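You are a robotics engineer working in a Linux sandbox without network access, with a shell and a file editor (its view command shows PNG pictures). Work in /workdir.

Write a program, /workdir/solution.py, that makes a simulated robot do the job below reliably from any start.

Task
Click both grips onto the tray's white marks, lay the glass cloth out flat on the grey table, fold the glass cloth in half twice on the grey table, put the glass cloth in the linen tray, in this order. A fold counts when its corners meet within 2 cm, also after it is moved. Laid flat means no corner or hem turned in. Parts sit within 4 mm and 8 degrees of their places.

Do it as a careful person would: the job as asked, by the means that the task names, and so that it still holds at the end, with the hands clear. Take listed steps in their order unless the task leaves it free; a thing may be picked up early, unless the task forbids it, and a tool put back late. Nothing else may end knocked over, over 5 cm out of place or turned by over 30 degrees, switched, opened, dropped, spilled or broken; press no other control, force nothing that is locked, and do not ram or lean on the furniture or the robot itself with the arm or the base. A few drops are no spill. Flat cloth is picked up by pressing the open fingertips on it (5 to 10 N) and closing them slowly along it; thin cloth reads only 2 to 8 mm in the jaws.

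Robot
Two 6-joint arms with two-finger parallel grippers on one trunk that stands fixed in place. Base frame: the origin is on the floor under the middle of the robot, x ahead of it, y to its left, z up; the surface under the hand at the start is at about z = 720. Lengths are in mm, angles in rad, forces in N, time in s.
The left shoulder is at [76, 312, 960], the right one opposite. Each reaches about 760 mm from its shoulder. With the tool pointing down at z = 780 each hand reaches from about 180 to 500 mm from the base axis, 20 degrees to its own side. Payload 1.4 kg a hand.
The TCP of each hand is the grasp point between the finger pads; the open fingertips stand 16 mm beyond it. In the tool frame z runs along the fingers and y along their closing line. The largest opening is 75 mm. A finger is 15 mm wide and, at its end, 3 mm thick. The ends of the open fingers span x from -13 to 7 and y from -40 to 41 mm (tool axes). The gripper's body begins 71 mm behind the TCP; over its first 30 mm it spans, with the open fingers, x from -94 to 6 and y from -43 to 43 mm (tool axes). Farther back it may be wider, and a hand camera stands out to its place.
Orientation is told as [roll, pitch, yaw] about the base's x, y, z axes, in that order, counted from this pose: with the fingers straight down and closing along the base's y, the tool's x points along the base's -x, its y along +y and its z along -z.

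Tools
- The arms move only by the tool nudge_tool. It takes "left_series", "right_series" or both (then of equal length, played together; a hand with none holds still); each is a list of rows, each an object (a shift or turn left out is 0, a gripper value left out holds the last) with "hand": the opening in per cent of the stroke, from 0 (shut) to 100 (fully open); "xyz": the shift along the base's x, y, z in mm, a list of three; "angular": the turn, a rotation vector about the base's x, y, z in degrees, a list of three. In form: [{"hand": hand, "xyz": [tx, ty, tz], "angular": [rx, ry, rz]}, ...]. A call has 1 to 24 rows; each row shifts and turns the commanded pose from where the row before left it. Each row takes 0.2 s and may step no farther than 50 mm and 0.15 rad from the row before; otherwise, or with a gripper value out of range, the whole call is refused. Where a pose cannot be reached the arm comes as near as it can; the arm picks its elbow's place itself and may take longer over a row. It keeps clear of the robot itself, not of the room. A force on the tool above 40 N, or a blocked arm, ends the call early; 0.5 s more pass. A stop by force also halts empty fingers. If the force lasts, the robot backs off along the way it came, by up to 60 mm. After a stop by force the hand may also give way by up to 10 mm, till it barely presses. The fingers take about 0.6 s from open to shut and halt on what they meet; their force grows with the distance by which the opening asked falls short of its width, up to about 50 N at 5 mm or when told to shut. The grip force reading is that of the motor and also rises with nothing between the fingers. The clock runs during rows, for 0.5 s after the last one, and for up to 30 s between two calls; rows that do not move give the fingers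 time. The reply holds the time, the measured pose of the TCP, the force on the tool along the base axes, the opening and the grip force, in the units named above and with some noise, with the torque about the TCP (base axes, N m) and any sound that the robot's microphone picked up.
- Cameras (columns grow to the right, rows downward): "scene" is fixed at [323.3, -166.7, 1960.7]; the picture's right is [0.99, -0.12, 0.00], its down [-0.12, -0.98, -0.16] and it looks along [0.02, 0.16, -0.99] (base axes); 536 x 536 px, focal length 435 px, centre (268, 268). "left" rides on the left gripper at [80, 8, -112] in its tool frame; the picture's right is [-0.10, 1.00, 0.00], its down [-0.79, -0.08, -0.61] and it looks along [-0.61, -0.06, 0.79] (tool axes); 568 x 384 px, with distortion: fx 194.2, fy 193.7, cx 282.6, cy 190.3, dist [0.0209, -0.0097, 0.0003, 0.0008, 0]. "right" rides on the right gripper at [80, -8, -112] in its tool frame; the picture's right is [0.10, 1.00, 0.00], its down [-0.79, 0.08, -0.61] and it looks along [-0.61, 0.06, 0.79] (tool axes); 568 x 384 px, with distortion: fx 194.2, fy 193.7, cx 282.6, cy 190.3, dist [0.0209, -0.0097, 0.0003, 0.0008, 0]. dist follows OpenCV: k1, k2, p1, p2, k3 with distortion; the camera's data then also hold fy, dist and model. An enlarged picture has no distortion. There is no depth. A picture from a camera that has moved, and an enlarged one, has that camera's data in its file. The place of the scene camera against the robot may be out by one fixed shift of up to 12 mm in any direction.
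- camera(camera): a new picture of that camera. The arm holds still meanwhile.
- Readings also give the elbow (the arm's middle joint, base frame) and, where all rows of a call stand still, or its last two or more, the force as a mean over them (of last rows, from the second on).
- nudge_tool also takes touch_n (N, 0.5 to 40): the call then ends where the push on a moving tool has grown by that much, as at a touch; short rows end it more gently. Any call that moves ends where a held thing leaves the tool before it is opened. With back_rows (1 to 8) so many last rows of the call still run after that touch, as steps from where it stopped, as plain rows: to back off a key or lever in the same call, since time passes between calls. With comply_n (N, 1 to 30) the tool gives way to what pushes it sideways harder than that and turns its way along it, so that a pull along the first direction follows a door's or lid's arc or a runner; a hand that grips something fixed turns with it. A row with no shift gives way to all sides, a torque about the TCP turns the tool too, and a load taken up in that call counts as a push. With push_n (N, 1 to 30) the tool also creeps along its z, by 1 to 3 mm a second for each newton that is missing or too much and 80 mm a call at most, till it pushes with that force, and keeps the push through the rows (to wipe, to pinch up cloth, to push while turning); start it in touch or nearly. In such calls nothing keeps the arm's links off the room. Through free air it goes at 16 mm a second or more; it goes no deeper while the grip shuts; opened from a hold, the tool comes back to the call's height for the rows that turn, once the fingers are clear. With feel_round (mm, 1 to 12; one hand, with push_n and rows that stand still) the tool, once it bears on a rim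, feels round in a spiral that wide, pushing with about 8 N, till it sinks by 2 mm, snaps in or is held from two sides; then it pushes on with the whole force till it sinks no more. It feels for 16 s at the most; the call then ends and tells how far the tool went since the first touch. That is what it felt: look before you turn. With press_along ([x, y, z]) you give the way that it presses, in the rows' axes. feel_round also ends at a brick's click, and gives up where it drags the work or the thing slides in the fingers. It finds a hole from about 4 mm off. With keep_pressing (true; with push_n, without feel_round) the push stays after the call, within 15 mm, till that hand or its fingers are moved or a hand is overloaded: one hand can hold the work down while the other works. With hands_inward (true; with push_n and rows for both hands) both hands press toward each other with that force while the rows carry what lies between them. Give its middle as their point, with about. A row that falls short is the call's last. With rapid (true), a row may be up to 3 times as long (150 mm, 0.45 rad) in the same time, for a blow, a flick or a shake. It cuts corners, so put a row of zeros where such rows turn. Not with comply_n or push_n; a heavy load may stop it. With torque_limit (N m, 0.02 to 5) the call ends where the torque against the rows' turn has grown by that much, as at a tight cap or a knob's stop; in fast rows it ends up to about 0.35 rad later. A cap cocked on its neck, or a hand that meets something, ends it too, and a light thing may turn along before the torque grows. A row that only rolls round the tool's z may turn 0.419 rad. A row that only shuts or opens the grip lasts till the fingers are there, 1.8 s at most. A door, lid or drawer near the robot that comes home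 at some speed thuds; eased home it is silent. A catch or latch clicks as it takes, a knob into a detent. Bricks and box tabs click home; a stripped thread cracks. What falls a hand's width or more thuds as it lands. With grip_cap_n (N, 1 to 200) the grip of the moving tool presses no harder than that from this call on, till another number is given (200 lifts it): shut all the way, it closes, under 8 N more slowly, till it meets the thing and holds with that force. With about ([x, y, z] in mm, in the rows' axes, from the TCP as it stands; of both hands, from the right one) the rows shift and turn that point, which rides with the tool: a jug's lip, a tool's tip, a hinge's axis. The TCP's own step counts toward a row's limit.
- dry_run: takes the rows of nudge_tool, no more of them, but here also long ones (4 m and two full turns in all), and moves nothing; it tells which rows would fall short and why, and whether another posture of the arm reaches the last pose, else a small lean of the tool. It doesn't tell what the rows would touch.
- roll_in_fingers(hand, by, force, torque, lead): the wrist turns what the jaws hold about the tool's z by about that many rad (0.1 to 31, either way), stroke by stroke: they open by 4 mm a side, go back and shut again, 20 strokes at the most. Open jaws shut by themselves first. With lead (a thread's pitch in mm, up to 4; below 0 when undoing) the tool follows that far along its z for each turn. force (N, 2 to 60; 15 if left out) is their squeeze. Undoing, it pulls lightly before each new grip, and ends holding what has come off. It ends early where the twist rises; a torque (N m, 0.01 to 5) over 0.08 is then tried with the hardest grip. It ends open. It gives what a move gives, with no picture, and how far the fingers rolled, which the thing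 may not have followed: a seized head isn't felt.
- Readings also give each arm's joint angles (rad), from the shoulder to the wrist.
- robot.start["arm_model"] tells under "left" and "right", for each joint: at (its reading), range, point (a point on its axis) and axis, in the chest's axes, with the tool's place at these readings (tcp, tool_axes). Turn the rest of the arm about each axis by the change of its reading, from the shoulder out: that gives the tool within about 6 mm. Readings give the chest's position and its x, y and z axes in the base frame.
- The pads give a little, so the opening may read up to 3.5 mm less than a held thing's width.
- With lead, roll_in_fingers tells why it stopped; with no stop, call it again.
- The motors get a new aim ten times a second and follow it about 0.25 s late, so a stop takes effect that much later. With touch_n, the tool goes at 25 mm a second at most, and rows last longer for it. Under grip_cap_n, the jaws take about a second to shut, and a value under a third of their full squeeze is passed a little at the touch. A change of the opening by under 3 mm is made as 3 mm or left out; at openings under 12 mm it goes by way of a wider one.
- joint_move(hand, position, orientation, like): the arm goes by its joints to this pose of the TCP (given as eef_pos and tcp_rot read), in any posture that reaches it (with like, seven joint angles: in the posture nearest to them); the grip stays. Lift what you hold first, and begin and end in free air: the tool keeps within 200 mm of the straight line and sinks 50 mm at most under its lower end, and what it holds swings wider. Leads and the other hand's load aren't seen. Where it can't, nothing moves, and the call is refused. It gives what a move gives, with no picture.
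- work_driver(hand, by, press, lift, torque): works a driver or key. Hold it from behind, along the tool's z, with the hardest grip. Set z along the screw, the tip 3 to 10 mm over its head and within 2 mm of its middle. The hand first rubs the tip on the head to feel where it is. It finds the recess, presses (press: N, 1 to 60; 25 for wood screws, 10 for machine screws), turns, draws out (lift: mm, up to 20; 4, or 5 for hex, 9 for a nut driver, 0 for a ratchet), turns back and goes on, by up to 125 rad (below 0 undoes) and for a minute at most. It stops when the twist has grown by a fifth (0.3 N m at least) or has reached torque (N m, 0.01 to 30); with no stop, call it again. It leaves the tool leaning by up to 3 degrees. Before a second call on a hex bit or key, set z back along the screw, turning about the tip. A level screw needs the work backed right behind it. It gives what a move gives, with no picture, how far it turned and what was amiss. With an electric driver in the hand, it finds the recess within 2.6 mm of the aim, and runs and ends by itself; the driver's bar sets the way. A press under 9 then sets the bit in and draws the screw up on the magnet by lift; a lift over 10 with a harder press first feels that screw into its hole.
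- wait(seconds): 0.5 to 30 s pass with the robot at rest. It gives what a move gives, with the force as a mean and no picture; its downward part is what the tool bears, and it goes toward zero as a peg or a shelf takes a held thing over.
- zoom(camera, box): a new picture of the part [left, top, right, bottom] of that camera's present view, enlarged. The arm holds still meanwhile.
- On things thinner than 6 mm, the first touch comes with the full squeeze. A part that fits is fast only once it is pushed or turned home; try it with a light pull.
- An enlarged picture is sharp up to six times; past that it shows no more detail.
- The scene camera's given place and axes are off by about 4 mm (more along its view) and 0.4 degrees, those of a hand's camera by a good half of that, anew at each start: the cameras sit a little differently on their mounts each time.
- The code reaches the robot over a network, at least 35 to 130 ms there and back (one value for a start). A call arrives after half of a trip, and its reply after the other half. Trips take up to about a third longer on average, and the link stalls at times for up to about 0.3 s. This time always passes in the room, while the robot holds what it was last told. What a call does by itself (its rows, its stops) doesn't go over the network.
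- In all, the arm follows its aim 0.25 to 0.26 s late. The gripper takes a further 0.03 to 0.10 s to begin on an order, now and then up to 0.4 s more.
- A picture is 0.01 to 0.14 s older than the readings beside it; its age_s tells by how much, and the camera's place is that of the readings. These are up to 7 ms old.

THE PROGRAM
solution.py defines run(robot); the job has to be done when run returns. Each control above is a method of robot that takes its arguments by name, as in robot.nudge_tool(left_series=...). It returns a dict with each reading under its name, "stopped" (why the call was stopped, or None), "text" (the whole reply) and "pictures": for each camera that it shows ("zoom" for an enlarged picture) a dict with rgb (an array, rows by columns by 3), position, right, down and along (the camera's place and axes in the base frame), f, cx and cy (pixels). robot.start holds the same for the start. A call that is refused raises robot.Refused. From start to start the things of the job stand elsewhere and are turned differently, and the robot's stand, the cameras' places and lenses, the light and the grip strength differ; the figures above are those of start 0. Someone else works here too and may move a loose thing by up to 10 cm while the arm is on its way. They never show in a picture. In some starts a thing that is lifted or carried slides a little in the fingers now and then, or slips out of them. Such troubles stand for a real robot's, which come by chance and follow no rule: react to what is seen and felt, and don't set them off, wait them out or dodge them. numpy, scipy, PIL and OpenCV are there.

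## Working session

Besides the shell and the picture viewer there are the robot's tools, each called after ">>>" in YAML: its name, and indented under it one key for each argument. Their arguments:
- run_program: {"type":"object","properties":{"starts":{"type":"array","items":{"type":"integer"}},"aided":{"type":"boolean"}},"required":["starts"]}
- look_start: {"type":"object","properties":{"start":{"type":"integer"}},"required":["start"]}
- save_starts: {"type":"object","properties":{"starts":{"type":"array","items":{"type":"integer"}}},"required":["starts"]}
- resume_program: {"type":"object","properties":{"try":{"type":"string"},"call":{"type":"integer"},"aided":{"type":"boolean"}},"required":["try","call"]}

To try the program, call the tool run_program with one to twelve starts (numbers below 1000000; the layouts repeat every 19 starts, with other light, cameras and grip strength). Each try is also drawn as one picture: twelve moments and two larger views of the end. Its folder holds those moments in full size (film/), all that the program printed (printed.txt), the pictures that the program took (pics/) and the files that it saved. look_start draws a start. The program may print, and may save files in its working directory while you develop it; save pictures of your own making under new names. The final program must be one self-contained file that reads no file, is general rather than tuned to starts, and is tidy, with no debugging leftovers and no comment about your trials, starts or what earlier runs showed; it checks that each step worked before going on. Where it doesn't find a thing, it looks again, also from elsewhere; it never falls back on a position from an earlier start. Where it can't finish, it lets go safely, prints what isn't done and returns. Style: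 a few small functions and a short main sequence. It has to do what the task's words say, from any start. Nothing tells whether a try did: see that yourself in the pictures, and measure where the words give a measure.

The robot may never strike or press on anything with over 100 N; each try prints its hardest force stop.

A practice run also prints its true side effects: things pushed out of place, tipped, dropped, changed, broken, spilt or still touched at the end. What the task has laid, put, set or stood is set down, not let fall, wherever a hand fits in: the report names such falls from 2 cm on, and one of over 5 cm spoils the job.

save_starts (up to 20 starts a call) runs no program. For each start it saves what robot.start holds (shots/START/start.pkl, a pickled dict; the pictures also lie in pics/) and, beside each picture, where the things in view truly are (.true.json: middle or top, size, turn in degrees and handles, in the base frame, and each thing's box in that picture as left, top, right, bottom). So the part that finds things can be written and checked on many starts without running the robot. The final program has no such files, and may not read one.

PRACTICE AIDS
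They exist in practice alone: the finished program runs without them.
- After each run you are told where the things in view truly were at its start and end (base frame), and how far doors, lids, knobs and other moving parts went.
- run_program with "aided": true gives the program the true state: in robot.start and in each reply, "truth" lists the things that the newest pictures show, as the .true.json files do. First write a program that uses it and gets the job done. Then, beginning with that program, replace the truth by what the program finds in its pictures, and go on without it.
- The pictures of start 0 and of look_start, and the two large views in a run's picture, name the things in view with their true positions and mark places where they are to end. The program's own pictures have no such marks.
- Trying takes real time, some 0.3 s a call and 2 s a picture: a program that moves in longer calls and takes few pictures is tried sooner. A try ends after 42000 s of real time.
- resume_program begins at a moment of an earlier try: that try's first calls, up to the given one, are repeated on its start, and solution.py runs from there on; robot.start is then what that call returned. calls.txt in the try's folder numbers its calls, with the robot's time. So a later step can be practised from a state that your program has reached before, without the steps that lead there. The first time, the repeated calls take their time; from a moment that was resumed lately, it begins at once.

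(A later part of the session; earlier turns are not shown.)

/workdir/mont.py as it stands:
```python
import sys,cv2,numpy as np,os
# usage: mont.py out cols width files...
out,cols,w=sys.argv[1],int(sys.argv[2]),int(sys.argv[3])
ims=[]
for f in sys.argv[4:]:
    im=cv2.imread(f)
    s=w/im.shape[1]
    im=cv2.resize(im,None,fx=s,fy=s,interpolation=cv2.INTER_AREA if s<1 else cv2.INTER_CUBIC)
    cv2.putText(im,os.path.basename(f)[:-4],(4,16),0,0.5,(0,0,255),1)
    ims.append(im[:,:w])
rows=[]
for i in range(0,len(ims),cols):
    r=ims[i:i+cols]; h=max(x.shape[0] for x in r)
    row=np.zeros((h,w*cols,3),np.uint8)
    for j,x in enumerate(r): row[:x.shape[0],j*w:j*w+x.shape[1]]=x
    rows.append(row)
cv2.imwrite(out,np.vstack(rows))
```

```bash
cd /workdir; for d in $(ls -d runs/* | tail -3); do echo == $d; grep -v STATE $d/log.txt | sed -e 's/np.float64//g' -e 's/  */ /g' | cut -c1-200; done; python3 mont.py m.png 3 500 $(for d in $(ls -d runs/* | tail -3); do ls $d/d*cloth.png; done)
```

```text
== runs/019_start0
 tray [442.5 254.3] -0.39 [([442.0, 261.0, 740.0], 0.0)]
 locate#1 left chg [-5.2 -7.7 1.3] [ 2. 2. -3.2] err [0. 0. 0.] [0. 0. 0.] sd [2.6 1.1 5.2] [0.8 0.7 0.4] fit 267 / 467 chi 4.2
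 locate#2 left chg [-1.9 1.9 -1.5] [0.2 0.3 0.3] err [-3.9 -7.9 -0.2] [ 2.4 1.6 -3.1] sd [1.5 0.6 3.2] [0.5 0.3 0.3] fit 427 / 865 chi 0.7
 locate#3 right chg [ 1.4 -7.6 -4. ] [-2.4 -0.8 0.8] err [ 2.5 -11.4 0.3] [0. 0. 0.] sd [2.3 1.5 4.5] [0.6 0.6 0.4] fit 241 / 300 chi 1.2
 locate#4 right chg [-0.5 0.8 -0.7] [-0.2 -0.3 -0.1] err [ 3.7 -19.6 -3.6] [-2.6 -0.8 0.8] sd [1.5 0.6 3.2] [0.6 0.4 0.3] fit 416 / 760 chi 0.8
 TRUE cloth [[434, -154, 721], [576, -178, 721], [482, -300, 743], [325, -360, 722]] 0.3 784.0 01,12,23,30,02,13: [144. 155.6 169.4 233.1 155.3 310. ] {}
 corners [((0.9), [324, -364], -30.0, 'right', True), ((0.89), [434, -159], -24.0, 'left', True), ((0.66), [417, -201], -18.0, 'right', True)]
 close right [((0.98), [-19.0, -84.5], (-15.0), 'left', True), ((0.88), [-8.1, -13.7], (-18.0), 'left', True), ((0.62), [-22.0, -53.1], (-21.0), 'right', True)]
 pinch right off [-4.8 -1.3 -4.1] tilt [-0.5 -0.6] drift 0.1 F [0.0, 0.8, 11.9] w 2.8
 widths [2.5]
 TRUE cloth [[380, 82, 721], [582, -73, 721], [492, -266, 723], [305, -387, 722]] 0.59 760.0 01,12,23,30,02,13: [254.6 213. 222.7 475. 365.6 418.7] {}
 corners [((0.91), [306, -390], -6.0, 'right', True), ((0.66), [378, 70], -12.0, 'left', True)]
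 TRUE cloth [[380, 82, 721], [582, -73, 721], [492, -266, 723], [305, -387, 722]] 0.59 760.0 01,12,23,30,02,13: [254.6 213. 222.7 475. 365.6 418.7] {}
 corners [((0.93), [306, -390], -6.0, 'right', True), ((0.66), [378, 70], -12.0, 'left', True)]
== runs/019_start17
 tray [412.9 364.7] -1.48 [([397.0, 372.0, 740.0], -1.0)]
 locate#1 left chg [ 13.9 -27.4 3.7] [-3.7 -4.2 3.9] err [0. 0. 0.] [0. 0. 0.] sd [4.4 1.4 4.7] [0.6 0.6 0.6] fit 280 / 559 chi 7.9
 locate#2 left chg [-3.5 3.4 -3.8] [ 0.6 0. -0. ] err [ 13.9 -26.6 4.7] [-3.8 -4. 3.7] sd [4.7 0.5 3.1] [0.5 0.4 0.4] fit 324 / 605 chi 2.1
 locate#3 right chg [12. -0.2 5. ] [ 1.1 -1.1 -1.1] err [ -3.7 -13.7 -0.4] [0. 0. 0.] sd [1.6 1.2 4. ] [0.5 0.5 0.3] fit 327 / 611 chi 1.6
 locate#4 right chg [-2.1 0.3 -4.6] [-0.1 0.4 0. ] err [ 8.4 -13.3 4.7] [ 1.2 -1.1 -1. ] sd [1.1 0.8 3.5] [0.6 0.4 0.3] fit 361 / 696 chi 1.8
 TRUE cloth [[384, -54, 721], [526, -78, 721], [432, -200, 743], [275, -260, 722]] 0.3 784.0 01,12,23,30,02,13: [144. 155.6 169.4 233.1 155.3 310. ] {}
 corners [((0.94), [395, -63], -24.0, 'left', True), ((0.9), [283, -267], -36.0, 'right', True), ((0.64), [378, -108], -18.0, 'right', True), ((0.61), [537, -88], -126.0, 'left', False)]
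 close right [((0.97), [-17.7, -85.7], (-12.0), 'left', True), ((0.87), [-5.3, -12.4], (-21.0), 'left', True), ((0.68), [-19.2, -54.2], (-18.0), 'right', True)]
 pinch right off [-3.6 -0.1 -2.4] tilt [-0.7 -1.3] drift -1.2 F [-1.0, -1.1, 11.8] w 1.4
 widths [1.3]
 TRUE cloth [[374, 125, 721], [510, 19, 722], [441, -166, 724], [273, -247, 722]] 0.45 764.0 01,12,23,30,02,13: [172.4 197.5 186.5 385.5 298.6 356.3] {}
 corners [((0.91), [385, 116], 0.0, 'left', True), ((0.9), [280, -255], -30.0, 'right', True)]
 note: 55.6 ["right hand out of reach, approached as far as the arm can: row 2 (row 2: the arm would meet the robot's body; short by 4.0 mm and 0.0 rad)"]
 note: 61.7 ['the right forearm leant on something, up to 16 N']
 TRUE cloth [[374, 125, 721], [510, 19, 722], [441, -166, 724], [273, -247, 722]] 0.45 764.0 01,12,23,30,02,13: [172.4 197.5 186.5 385.5 298.6 356.3] {}
 corners [((0.94), [280, -255], -30.0, 'right', True), ((0.88), [383, 113], 6.0, 'left', True)]
== runs/019_start9
 tray [498. 220.8] -2.04 [([505.0, 218.0, 740.0], -2.0)]
 locate#1 left chg [-8.7 -4.2 -2.1] [-0.6 1.1 1. ] err [0. 0. 0.] [0. 0. 0.] sd [2.9 1.3 5.7] [0.8 0.7 0.4] fit 235 / 416 chi 1.0
 locate#2 left chg [-2.7 1.4 -0.1] [ 0.2 0. -0. ] err [-8.9 -4.5 -2.8] [-0.8 1.2 0.6] sd [1.6 0.5 3.2] [0.6 0.3 0.3] fit 447 / 847 chi 0.5
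 locate#3 right chg [-2.5 -7.9 -5.5] [-2.3 0.6 0.7] err [-5.8 -2.5 0. ] [0. 0. 0.] sd [2.4 1.7 4.7] [0.7 0.6 0.4] fit 226 / 274 chi 1.0
 locate#4 right chg [ 2.3 -0. 0.9] [-0.4 0.3 0.2] err [ -8.3 -11.1 -5.8] [-2.6 0.6 0.6] sd [1.6 0.7 3.6] [0.6 0.4 0.3] fit 401 / 718 chi 1.1
 TRUE cloth [[484, -204, 721], [626, -228, 721], [532, -350, 743], [375, -410, 722]] 0.3 784.0 01,12,23,30,02,13: [144. 155.6 169.4 233.1 155.3 310. ] {}
 corners [((0.93), [362, -411], -30.0, 'right', True), ((0.9), [473, -204], -24.0, 'left', True)]
 close right [((0.96), [-17.4, -77.9], (-18.0), 'left', True), ((0.88), [-6.9, -9.9], (-18.0), 'left', True)]
 pinch right off [-1.5 1.1 -1.3] tilt [-0.2 -1.3] drift -5.9 F [-1.0, 0.0, 12.7] w 2.6
 widths [2.6]
 TRUE cloth [[391, 37, 721], [624, -150, 722], [533, -320, 726], [348, -450, 722]] 0.66 765.0 01,12,23,30,02,13: [298.8 192.9 226.1 488.9 384.2 407.6] {}
 corners [((0.93), [381, 37], -12.0, 'left', True), ((0.92), [336, -452], 0.0, 'right', True)]
 close left [((0.87), [-4.5, -9.1], (-6.0), 'left', True)]
 close right [((0.94), [-4.5, -12.5], (0.0), 'right', True)]
 pinch left off [-1. -1.2 -0.2] tilt [ 0.1 -0.6] drift -4.3 F [-1.0, -0.2, 12.4] w 3.4
 pinch right off [-1.9 -1. 0.3] tilt [-0.7 -0.3] drift 0.6 F [-0.5, 1.0, 12.5] w 2.4
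 widths [3.1, 2.4]
hung 659 t=83.8 left [ 656.9 11.2 1065.5] lag [-2.8 -1.1 -0.3] [-0. -0. -0.3] F [-11.6 7.4 -5. ] w 2.2
hung 659 t=83.8 right [ 656.2 -371.5 1066.4] lag [-2.6 0. -0.3] [0.3 0.2 0.1] F [-6.5 -0.2 -2.1] w 2.4
laid t=89.4 left [333.7 13.7 744.9] lag [4.2 1.6 1.4] [-0.3 -1. 0.5] F [-1.9 2. 1.5] w 2.2
laid t=89.4 right [ 328.9 -370.7 742.9] lag [ 0.4 1. -1.5] [ 0.3 -0.4 0.1] F [ 2.7 0.3 -2.2] w 2.4
 TRUE cloth [[331, 58, 721], [638, 72, 721], [663, -420, 721], [328, -402, 721]] 0.91 744.0 01,12,23,30,02,13: [307.3 492.6 335.5 460. 582. 566.4] {}
 corners [((0.98), [317, -402], 0.0, 'right', True), ((0.94), [627, 73], -162.0, 'right', False), ((0.88), [650, -422], 174.0, 'left', False), ((0.85), [321, 57], 0.0, 'left', True), ((0.72), [543, 71
```

View /workdir/m.png

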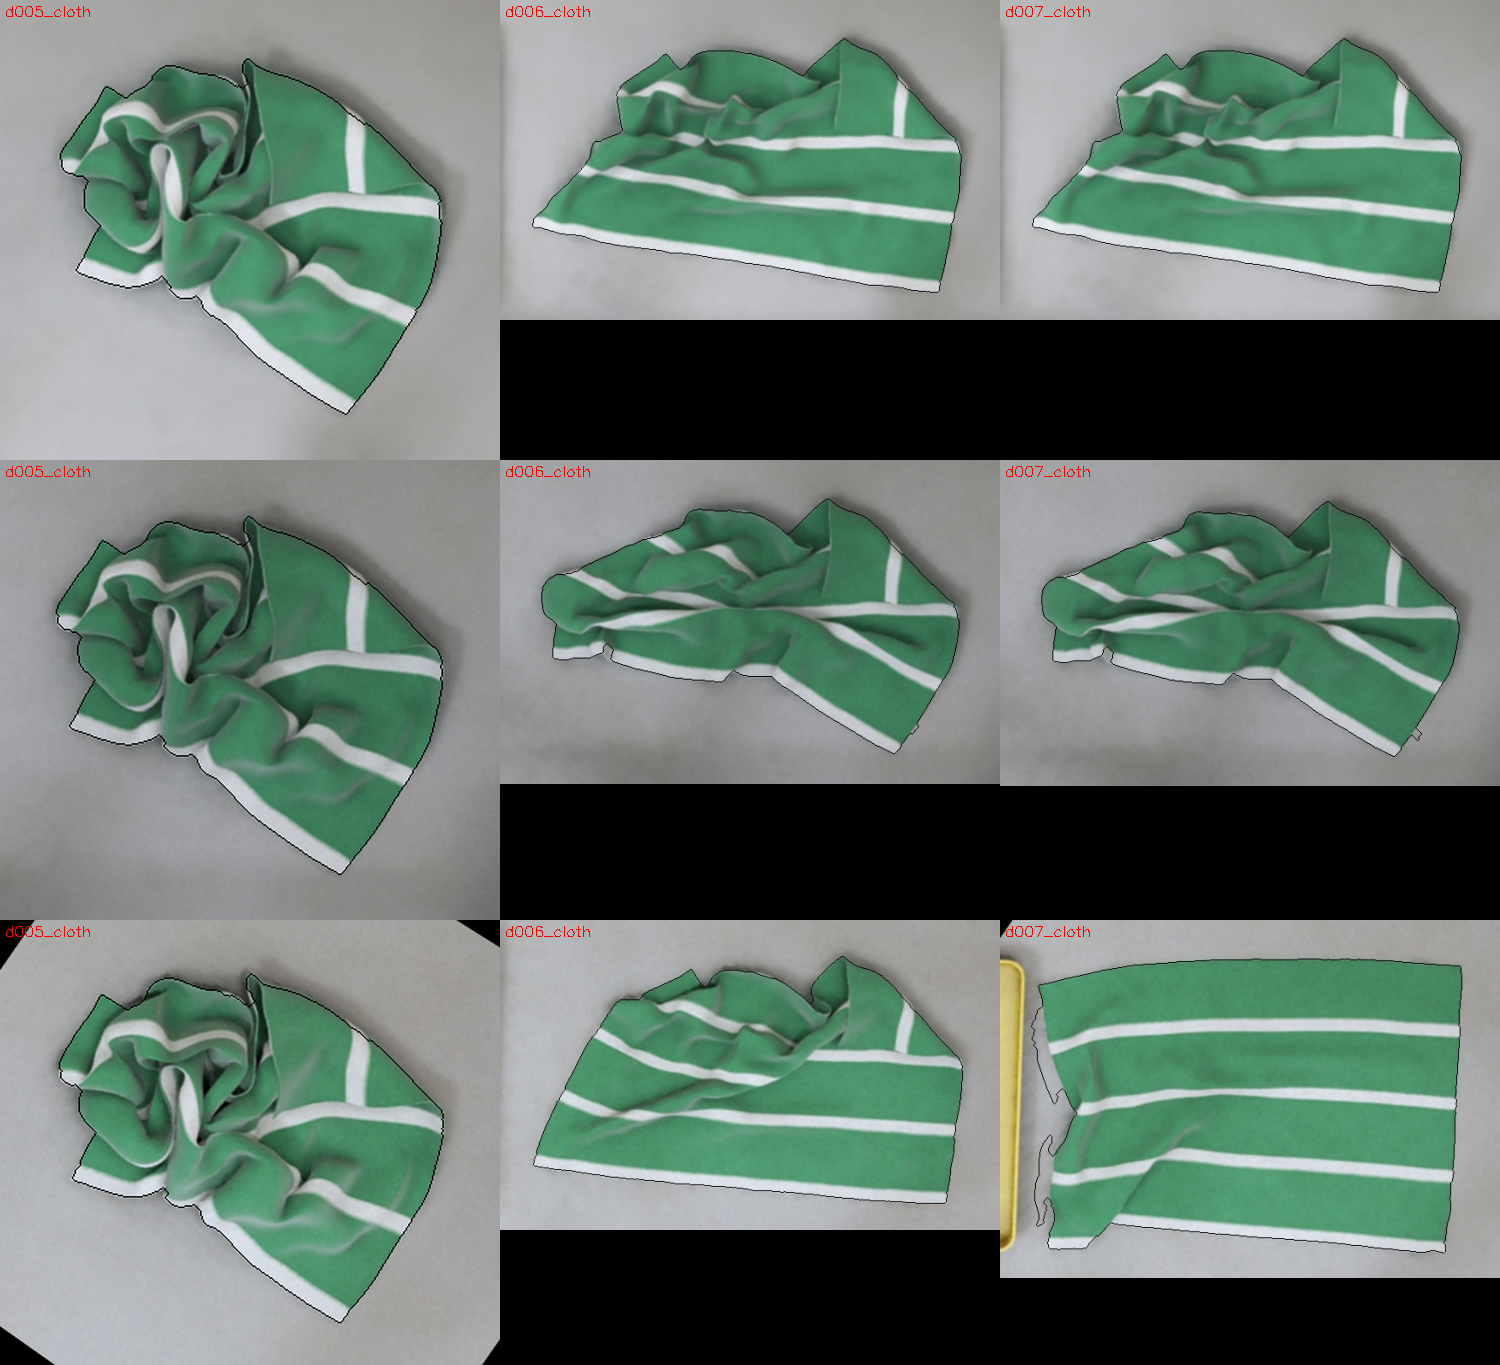

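```bash
cd /workdir; ls; ls src dev runs | head -100
```

```text
__pycache__
dev
gl.sh
kin_test.py
m.png
m1.png
mk.sh
mont.py
pics
runs
shots
solution.py
src
start0
dev:
act.py
c1.py
c2.py
c3.py
c4.py
e1.py
e2.py
e3.py
e4.py
e5.py
e6.py
fitcal.py
fitcal2.py
g1.py
g2.py
k1.py
lib.py
s1.py
t1.py
t2.py
t3.py
v1.py
v2.py
vis.py

runs:
002_start0
003_start0
004_start0
005_start0
006_start0
006_start17
006_start9
007_start1
007_start12
007_start13
007_start17
007_start18
007_start3
007_start4
007_start5
007_start7
007_start9
008_start0
009_start0
010_start0
011_start0
012_start0
013_start0
014_start0
014_start1
014_start3
014_start9
016_start1
016_start2
016_start4
016_start9
017_start1
017_start13
017_start4
017_start9
018_start13
018_start24
018_start31
018_start33
018_start36
018_start9
019_start0
019_start17
019_start9

src:
0_dev.py
1_core.py
2_vision.py
3_tray.py
4_see.py
5_cloth.py
```

```bash
cd /workdir; cat src/1_core.py
```

```text
"""Click two grips onto a tray, spread a glass cloth, fold it twice and lay it in the tray.

All places are in the frame of the scene camera's picture. The hand cameras are matched against what
that picture shows, and a running estimate of the arms' joint errors turns such places into commands.
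"""
import copy
from collections import namedtuple
from contextlib import suppress

import cv2
import numpy as np
from scipy import ndimage
from scipy.spatial import cKDTree
from scipy.spatial.transform import Rotation

np.set_printoptions(precision=1, suppress=True, linewidth=170)  # DEV
HANDS = ("left", "right")
UP = np.array([0.0, 0.0, 1.0])
TOOL_DOWN = np.diag([-1.0, 1.0, -1.0])
TABLE = 720.0
TIP = 16.5  # from the TCP down to where the fingertips touch
STROKE = 75.0
JOINT_STIFFNESS = np.array([70.0, 70.0, 70.0, 8.7, 8.7, 8.7])  # N m per rad

Pose = namedtuple("Pose", "pos rot")
norm = np.linalg.norm


class Trouble(Exception):
    """A step did not go as planned."""


# ---------------------------------------------------------------- geometry

def unit(vector):
    return np.asarray(vector, float) / (norm(vector) + 1e-12)


def turn(rotation_vector):
    return cv2.Rodrigues(np.asarray(rotation_vector, float))[0]


def turn_between(start, end):
    return Rotation.from_matrix(end @ start.T).as_rotvec()


def heading(degrees):
    return np.array([np.cos(np.radians(degrees)), np.sin(np.radians(degrees)), 0.0])


def bearing(vector):
    return np.degrees(np.arctan2(vector[1], vector[0]))


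def wrap(degrees, period=360.0):
    return (degrees + period / 2) % period - period / 2


def at(place, z):
    return np.array([place[0], place[1], z], float)


def raised(pose, height):
    return Pose(pose.pos + height * UP, pose.rot)


def facing(degrees, lean=0.0):
    """The tool with its camera behind it and its fingers leaning toward a bearing; it closes across that."""
    return turn(np.radians(degrees) * UP) @ turn([0.0, -np.radians(lean), 0.0]) @ TOOL_DOWN


# ---------------------------------------------------------------- the robot

class Arm:
    """Kinematics of one arm."""

    def __init__(self, model, chest):
        self.real = [i for i, axis in enumerate(model["axis"]) if norm(axis) > 0.5]
        self.home = np.array(model["at"])[self.real]
        self.low, self.high = np.array(model["range"])[self.real].T
        self.points = np.array(model["point"])[self.real] + chest
        self.axes = np.array([unit(model["axis"][i]) for i in self.real])
        self.tool = Pose(np.array(model["tcp"]) + chest, np.array(model["tool_axes"]).T)

    def forward(self, joints):
        """The tool's pose, and its shift and turn per rad of each joint."""
        rot, shift, points, axes = np.eye(3), np.zeros(3), [], []
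        for axis, point, angle in zip(self.axes, self.points, joints - self.home):
            points.append(rot @ point + shift)
            axes.append(rot @ axis)
            step = turn(axis * angle)
            shift, rot = shift + rot @ (point - step @ point), rot @ step
        pose = Pose(rot @ self.tool.pos + shift, rot @ self.tool.rot)
        return pose, np.vstack([np.cross(axes, pose.pos - np.array(points)).T, np.array(axes).T])

    def solve(self, pose, margin=0.0):
        """The joint angles that come nearest to a pose, and whether they reach it."""
        low, high = self.low + margin * np.array([1, 1, 5, 1, 1, 1]), self.high - margin
        scale = np.repeat([1.0, 200.0], 3)
        joints = self.home.copy()
        for _ in range(25):
            now, slopes = self.forward(joints)
            miss, slopes = scale * np.r_[pose.pos - now.pos, turn_between(now.rot, pose.rot)], scale[:, None] * slopes
            if norm(miss) < 0.3:
                return joints, True
            step = np.linalg.solve(slopes.T @ slopes + 30 * np.eye(6), slopes.T @ miss)
            joints = np.clip(joints + step * min(1.0, 0.5 / np.abs(step).max()), low, high)
        return joints, False


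class Calibration:
    """A Kalman filter for both arms' joint errors and the scene camera's shift."""

    FIRST = np.radians([0.7, 0.7, 1.0, 2.5, 2.0, 2.5])
    DRIFT = np.radians([0.25, 0.25, 0.35, 0.9, 0.6, 0.6])

    def __init__(self):
        self.state = np.zeros(15)
        self.spread = np.diag(np.r_[self.FIRST, self.FIRST, 9.0, 9.0, 1.5] ** 2)
        self.posture = {}

    @staticmethod
    def effect(hand, slopes):
        blocks = [slopes * (hand == other) for other in HANDS]
        return np.hstack(blocks + [np.eye(6, 3)])

    def error(self, hand, slopes):
        return self.effect(hand, slopes) @ self.state

    def doubt(self, hand, joints, slopes):
        """The covariance of the error at a new posture."""
        share = min(1.0, 0.1 + norm(joints - self.posture.get(hand, joints)))
        self.posture[hand] = joints
        own = np.arange(6) + 6 * HANDS.index(hand)
        self.spread[own, own] += share * self.DRIFT ** 2
        effect = self.effect(hand, slopes)
        return effect @ self.spread @ effect.T

    def learn(self, hand, slopes, change, before, after):
        gain = self.spread @ self.effect(hand, slopes).T @ np.linalg.inv(before)
        self.state += gain @ change
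        self.spread -= gain @ (before - after) @ gain.T


class Rig:
    """The robot with its commanded poses, its latest readings and its calibration."""

    def __init__(self, robot):
        self.robot, self.now = robot, robot.start
        if "left_eef_pos" not in self.now:  # DEV
            self.now = robot.wait(seconds=0.5)  # DEV
        if "scene" not in robot.start["pictures"]:  # DEV
            robot.start["pictures"]["scene"] = robot.camera(camera="scene")["pictures"]["scene"]  # DEV
        self.scene = View(robot.start["pictures"]["scene"])
        self.arms = {h: Arm(robot.start["arm_model"][h], np.array(self.now["chest position"])) for h in HANDS}
        self.aim = {h: self.read(h) for h in HANDS}
        self.trim = {h: np.zeros(6) for h in HANDS}  # what the joints' sag and friction take from a command just now
        self.jolted = set()  # hands whose command is not known well since a stop
        self.clicks = 0
        self.calibration = Calibration()

    def read(self, hand):
        rot = Rotation.from_euler("xyz", self.now[hand + "_tcp_rot"]).as_matrix() @ TOOL_DOWN
        return Pose(np.array(self.now[hand + "_eef_pos"]), rot)

    def joints(self, hand):
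        return np.array(self.now[hand + "_joint angles"])[self.arms[hand].real]

    def width(self, hand):
        return self.now[hand + "_grip_width"]

    def error(self, hand, joints):
        return self.calibration.error(hand, self.arms[hand].forward(joints)[1])

    def pose(self, hand):
        """Where the tool truly is, as far as is known."""
        read, error = self.read(hand), self.error(hand, self.joints(hand))
        return Pose(read.pos + error[:3], turn(error[3:]) @ read.rot)

    def command(self, hand, pose, load=(0.0, 0.0, 0.0)):
        """The command that brings the tool truly to a pose, also where a load (N) acts on its fingertips."""
        arm = self.arms[hand]
        slopes = arm.forward(arm.solve(pose)[0])[1]
        torques = slopes.T @ np.r_[load, np.cross(-TIP * UP, load)] / 1000
        change = self.trim[hand] - self.calibration.error(hand, slopes) - slopes @ (torques / JOINT_STIFFNESS)
        return Pose(pose.pos + change[:3], turn(change[3:]) @ pose.rot)

    def reaches(self, hand, pose, margin=0.06):
        return self.arms[hand].solve(self.command(hand, pose), margin)[1]

    def play(self, rows, **options):
        """Send rows; a stop, a slip or a row that falls short is trouble."""
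        for first in range(0, len(next(iter(rows.values()))), 24):
            self.now = self.robot.nudge_tool(**{h + "_series": r[first:first + 24] for h, r in rows.items()}, **options)
            notes(self.now)  # DEV
            self.clicks += any(line.startswith("heard") and ("snap" in line or "click" in line) for line in self.now["text"].splitlines())
            if self.now["stopped"] or "out of reach" in self.now["text"]:
                self.aim.update({h: self.read(h) for h in rows})
                self.jolted.update(rows)
                raise Trouble(self.now["stopped"] or "a place is out of reach")

    def steer(self, paths, step=30.0, **options):
        """Play paths of commanded poses, at most step mm a row."""
        rows = {h: [] for h in paths}
        for goals in zip(*paths.values()):
            legs = {h: (goal.pos - self.aim[h].pos, turn_between(self.aim[h].rot, goal.rot)) for h, goal in zip(paths, goals)}
            count = int(max(max(norm(shift) / step, norm(spin) / min(0.14, 0.006 * step)) for shift, spin in legs.values())) + 1
            for hand, (shift, spin) in legs.items():
                rows[hand] += [{"xyz": (shift / count).tolist(), "angular": np.degrees(spin / count).tolist()}] * count
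            self.aim.update(zip(paths, goals))
        self.play(rows, **options)

    def move(self, paths, step=30.0, load=(0.0, 0.0, 0.0), **options):
        """Move hands together through true poses: one pose or a list of them for each."""
        paths = {h: [path] if isinstance(path, Pose) else path for h, path in paths.items()}
        self.steer({h: [self.command(h, pose, load) for pose in path] for h, path in paths.items()}, step, **options)

    def travel(self, goals):
        """Move hands straight through free air, turning them the way that their joints allow."""
        paths = {}
        for hand, goal in goals.items():
            arm, start = self.arms[hand], self.pose(hand)
            self.trim[hand] = np.zeros(6)
            if hand in self.jolted:
                self.jolted.remove(hand)
                self.aim[hand] = self.read(hand)
            first, last = arm.solve(start)[0], arm.solve(goal)[0]
            paths[hand] = [Pose(start.pos + share * (goal.pos - start.pos), arm.forward(first + share * (last - first))[0].rot)
                           for share in (1 / 3, 2 / 3)] + [goal]
        self.move(paths, step=48)

    def settle(self, goals, within=1.0, tries=4):
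        """Go to poses in free air and work off what the soft joints fall short of them."""
        self.move(goals, step=15)
        for _ in range(tries):
            misses = {h: np.r_[goal.pos - self.pose(h).pos, turn_between(self.pose(h).rot, goal.rot)] for h, goal in goals.items()}
            if all(norm(miss[:3]) < within and norm(miss[3:]) < 0.009 * within for miss in misses.values()):
                return
            for hand, miss in misses.items():
                self.trim[hand] += 0.9 * miss
            self.move(goals)

    def press(self, goals, force):
        """Bear down on what the tools rest on at these poses, without skidding."""
        self.move(goals, step=7, load=force * UP)

    def unload(self, hands):
        """Take the push off the tools, so that they cannot spring forward."""
        with suppress(Trouble):
            self.steer({h: [raised(self.read(h), 2)] for h in hands}, step=20)

    def jaws(self, hands, *openings, **options):
        self.play({h: [{"hand": 100 * mm / STROKE} for mm in openings] for h in hands}, **options)

    def look(self, centre, half):
        """An enlarged scene picture of a square on the table."""
        corners = self.scene.pixels([at(centre, TABLE) + 1.2 * half * heading(angle) for angle in range(0, 360, 30)])
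        size = self.scene.image.shape[0]
        span = int(min(np.ptp(corners, axis=0).max(), size))
        left, top = np.clip(corners.mean(0) - span / 2, 0, size - span).astype(int).tolist()
        reply = self.robot.zoom(camera="scene", box=[left, top, left + span, top + span])
        self.truth = reply.get("truth")  # DEV
        return View(reply["pictures"]["zoom"])

    def glance(self, hand):
        """A picture of a hand's camera, placed where that camera truly is."""
        reply = self.robot.camera(camera=hand)
        self.truth = reply.get("truth")  # DEV
        return View(reply["pictures"][hand]).moved(self.read(hand).pos, self.error(hand, self.joints(hand)))

    def locate(self, hand, outline, colour, blur=1.0):
        """Correct the calibration by matching a hand's picture to a known outline; gives the corrected picture."""
        view, pose, joints = self.glance(hand), self.pose(hand), self.joints(hand)
        places, normals = borders(colour(view.image))
        clear = clear_of_fingers(view, pose, self.width(hand), places)
        slopes = self.arms[hand].forward(joints)[1]
        before = self.calibration.doubt(hand, joints, slopes)
        points, tangents = outline(view)
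        change, after, fitted = align(places[clear], normals[clear], lambda change: drawn(view.moved(pose.pos, change), points, tangents), before, blur)
        show_fit(self, hand, view.moved(pose.pos, change), points, change, after, fitted, clear.sum(), before)  # DEV
        if fitted < 60 or change @ np.linalg.solve(before, change) > 45:
            raise Trouble("the hand camera does not see things where they were")
        self.calibration.learn(hand, slopes, change, before, after)
        return view.moved(pose.pos, change)



PARKED = {"left": Pose(np.array([170.0, 520.0, 960.0]), facing(30)), "right": Pose(np.array([130.0, -80.0, 1010.0]), facing(75, 25))}


def park(rig, hands=HANDS):
    """Take hands up and out of the scene camera's way."""
    poses = {h: rig.pose(h) for h in hands}
    with suppress(Trouble):
        rig.move({h: Pose(at(pose.pos, max(pose.pos[2], 830)), pose.rot) for h, pose in poses.items()}, step=40)
    rig.travel({h: PARKED[h] for h in hands})


def let_go(rig, hands):
    rig.unload(hands)
    with suppress(Trouble):
        rig.jaws(hands, max(34, *(rig.width(h) for h in hands)))
    park(rig, hands)
```

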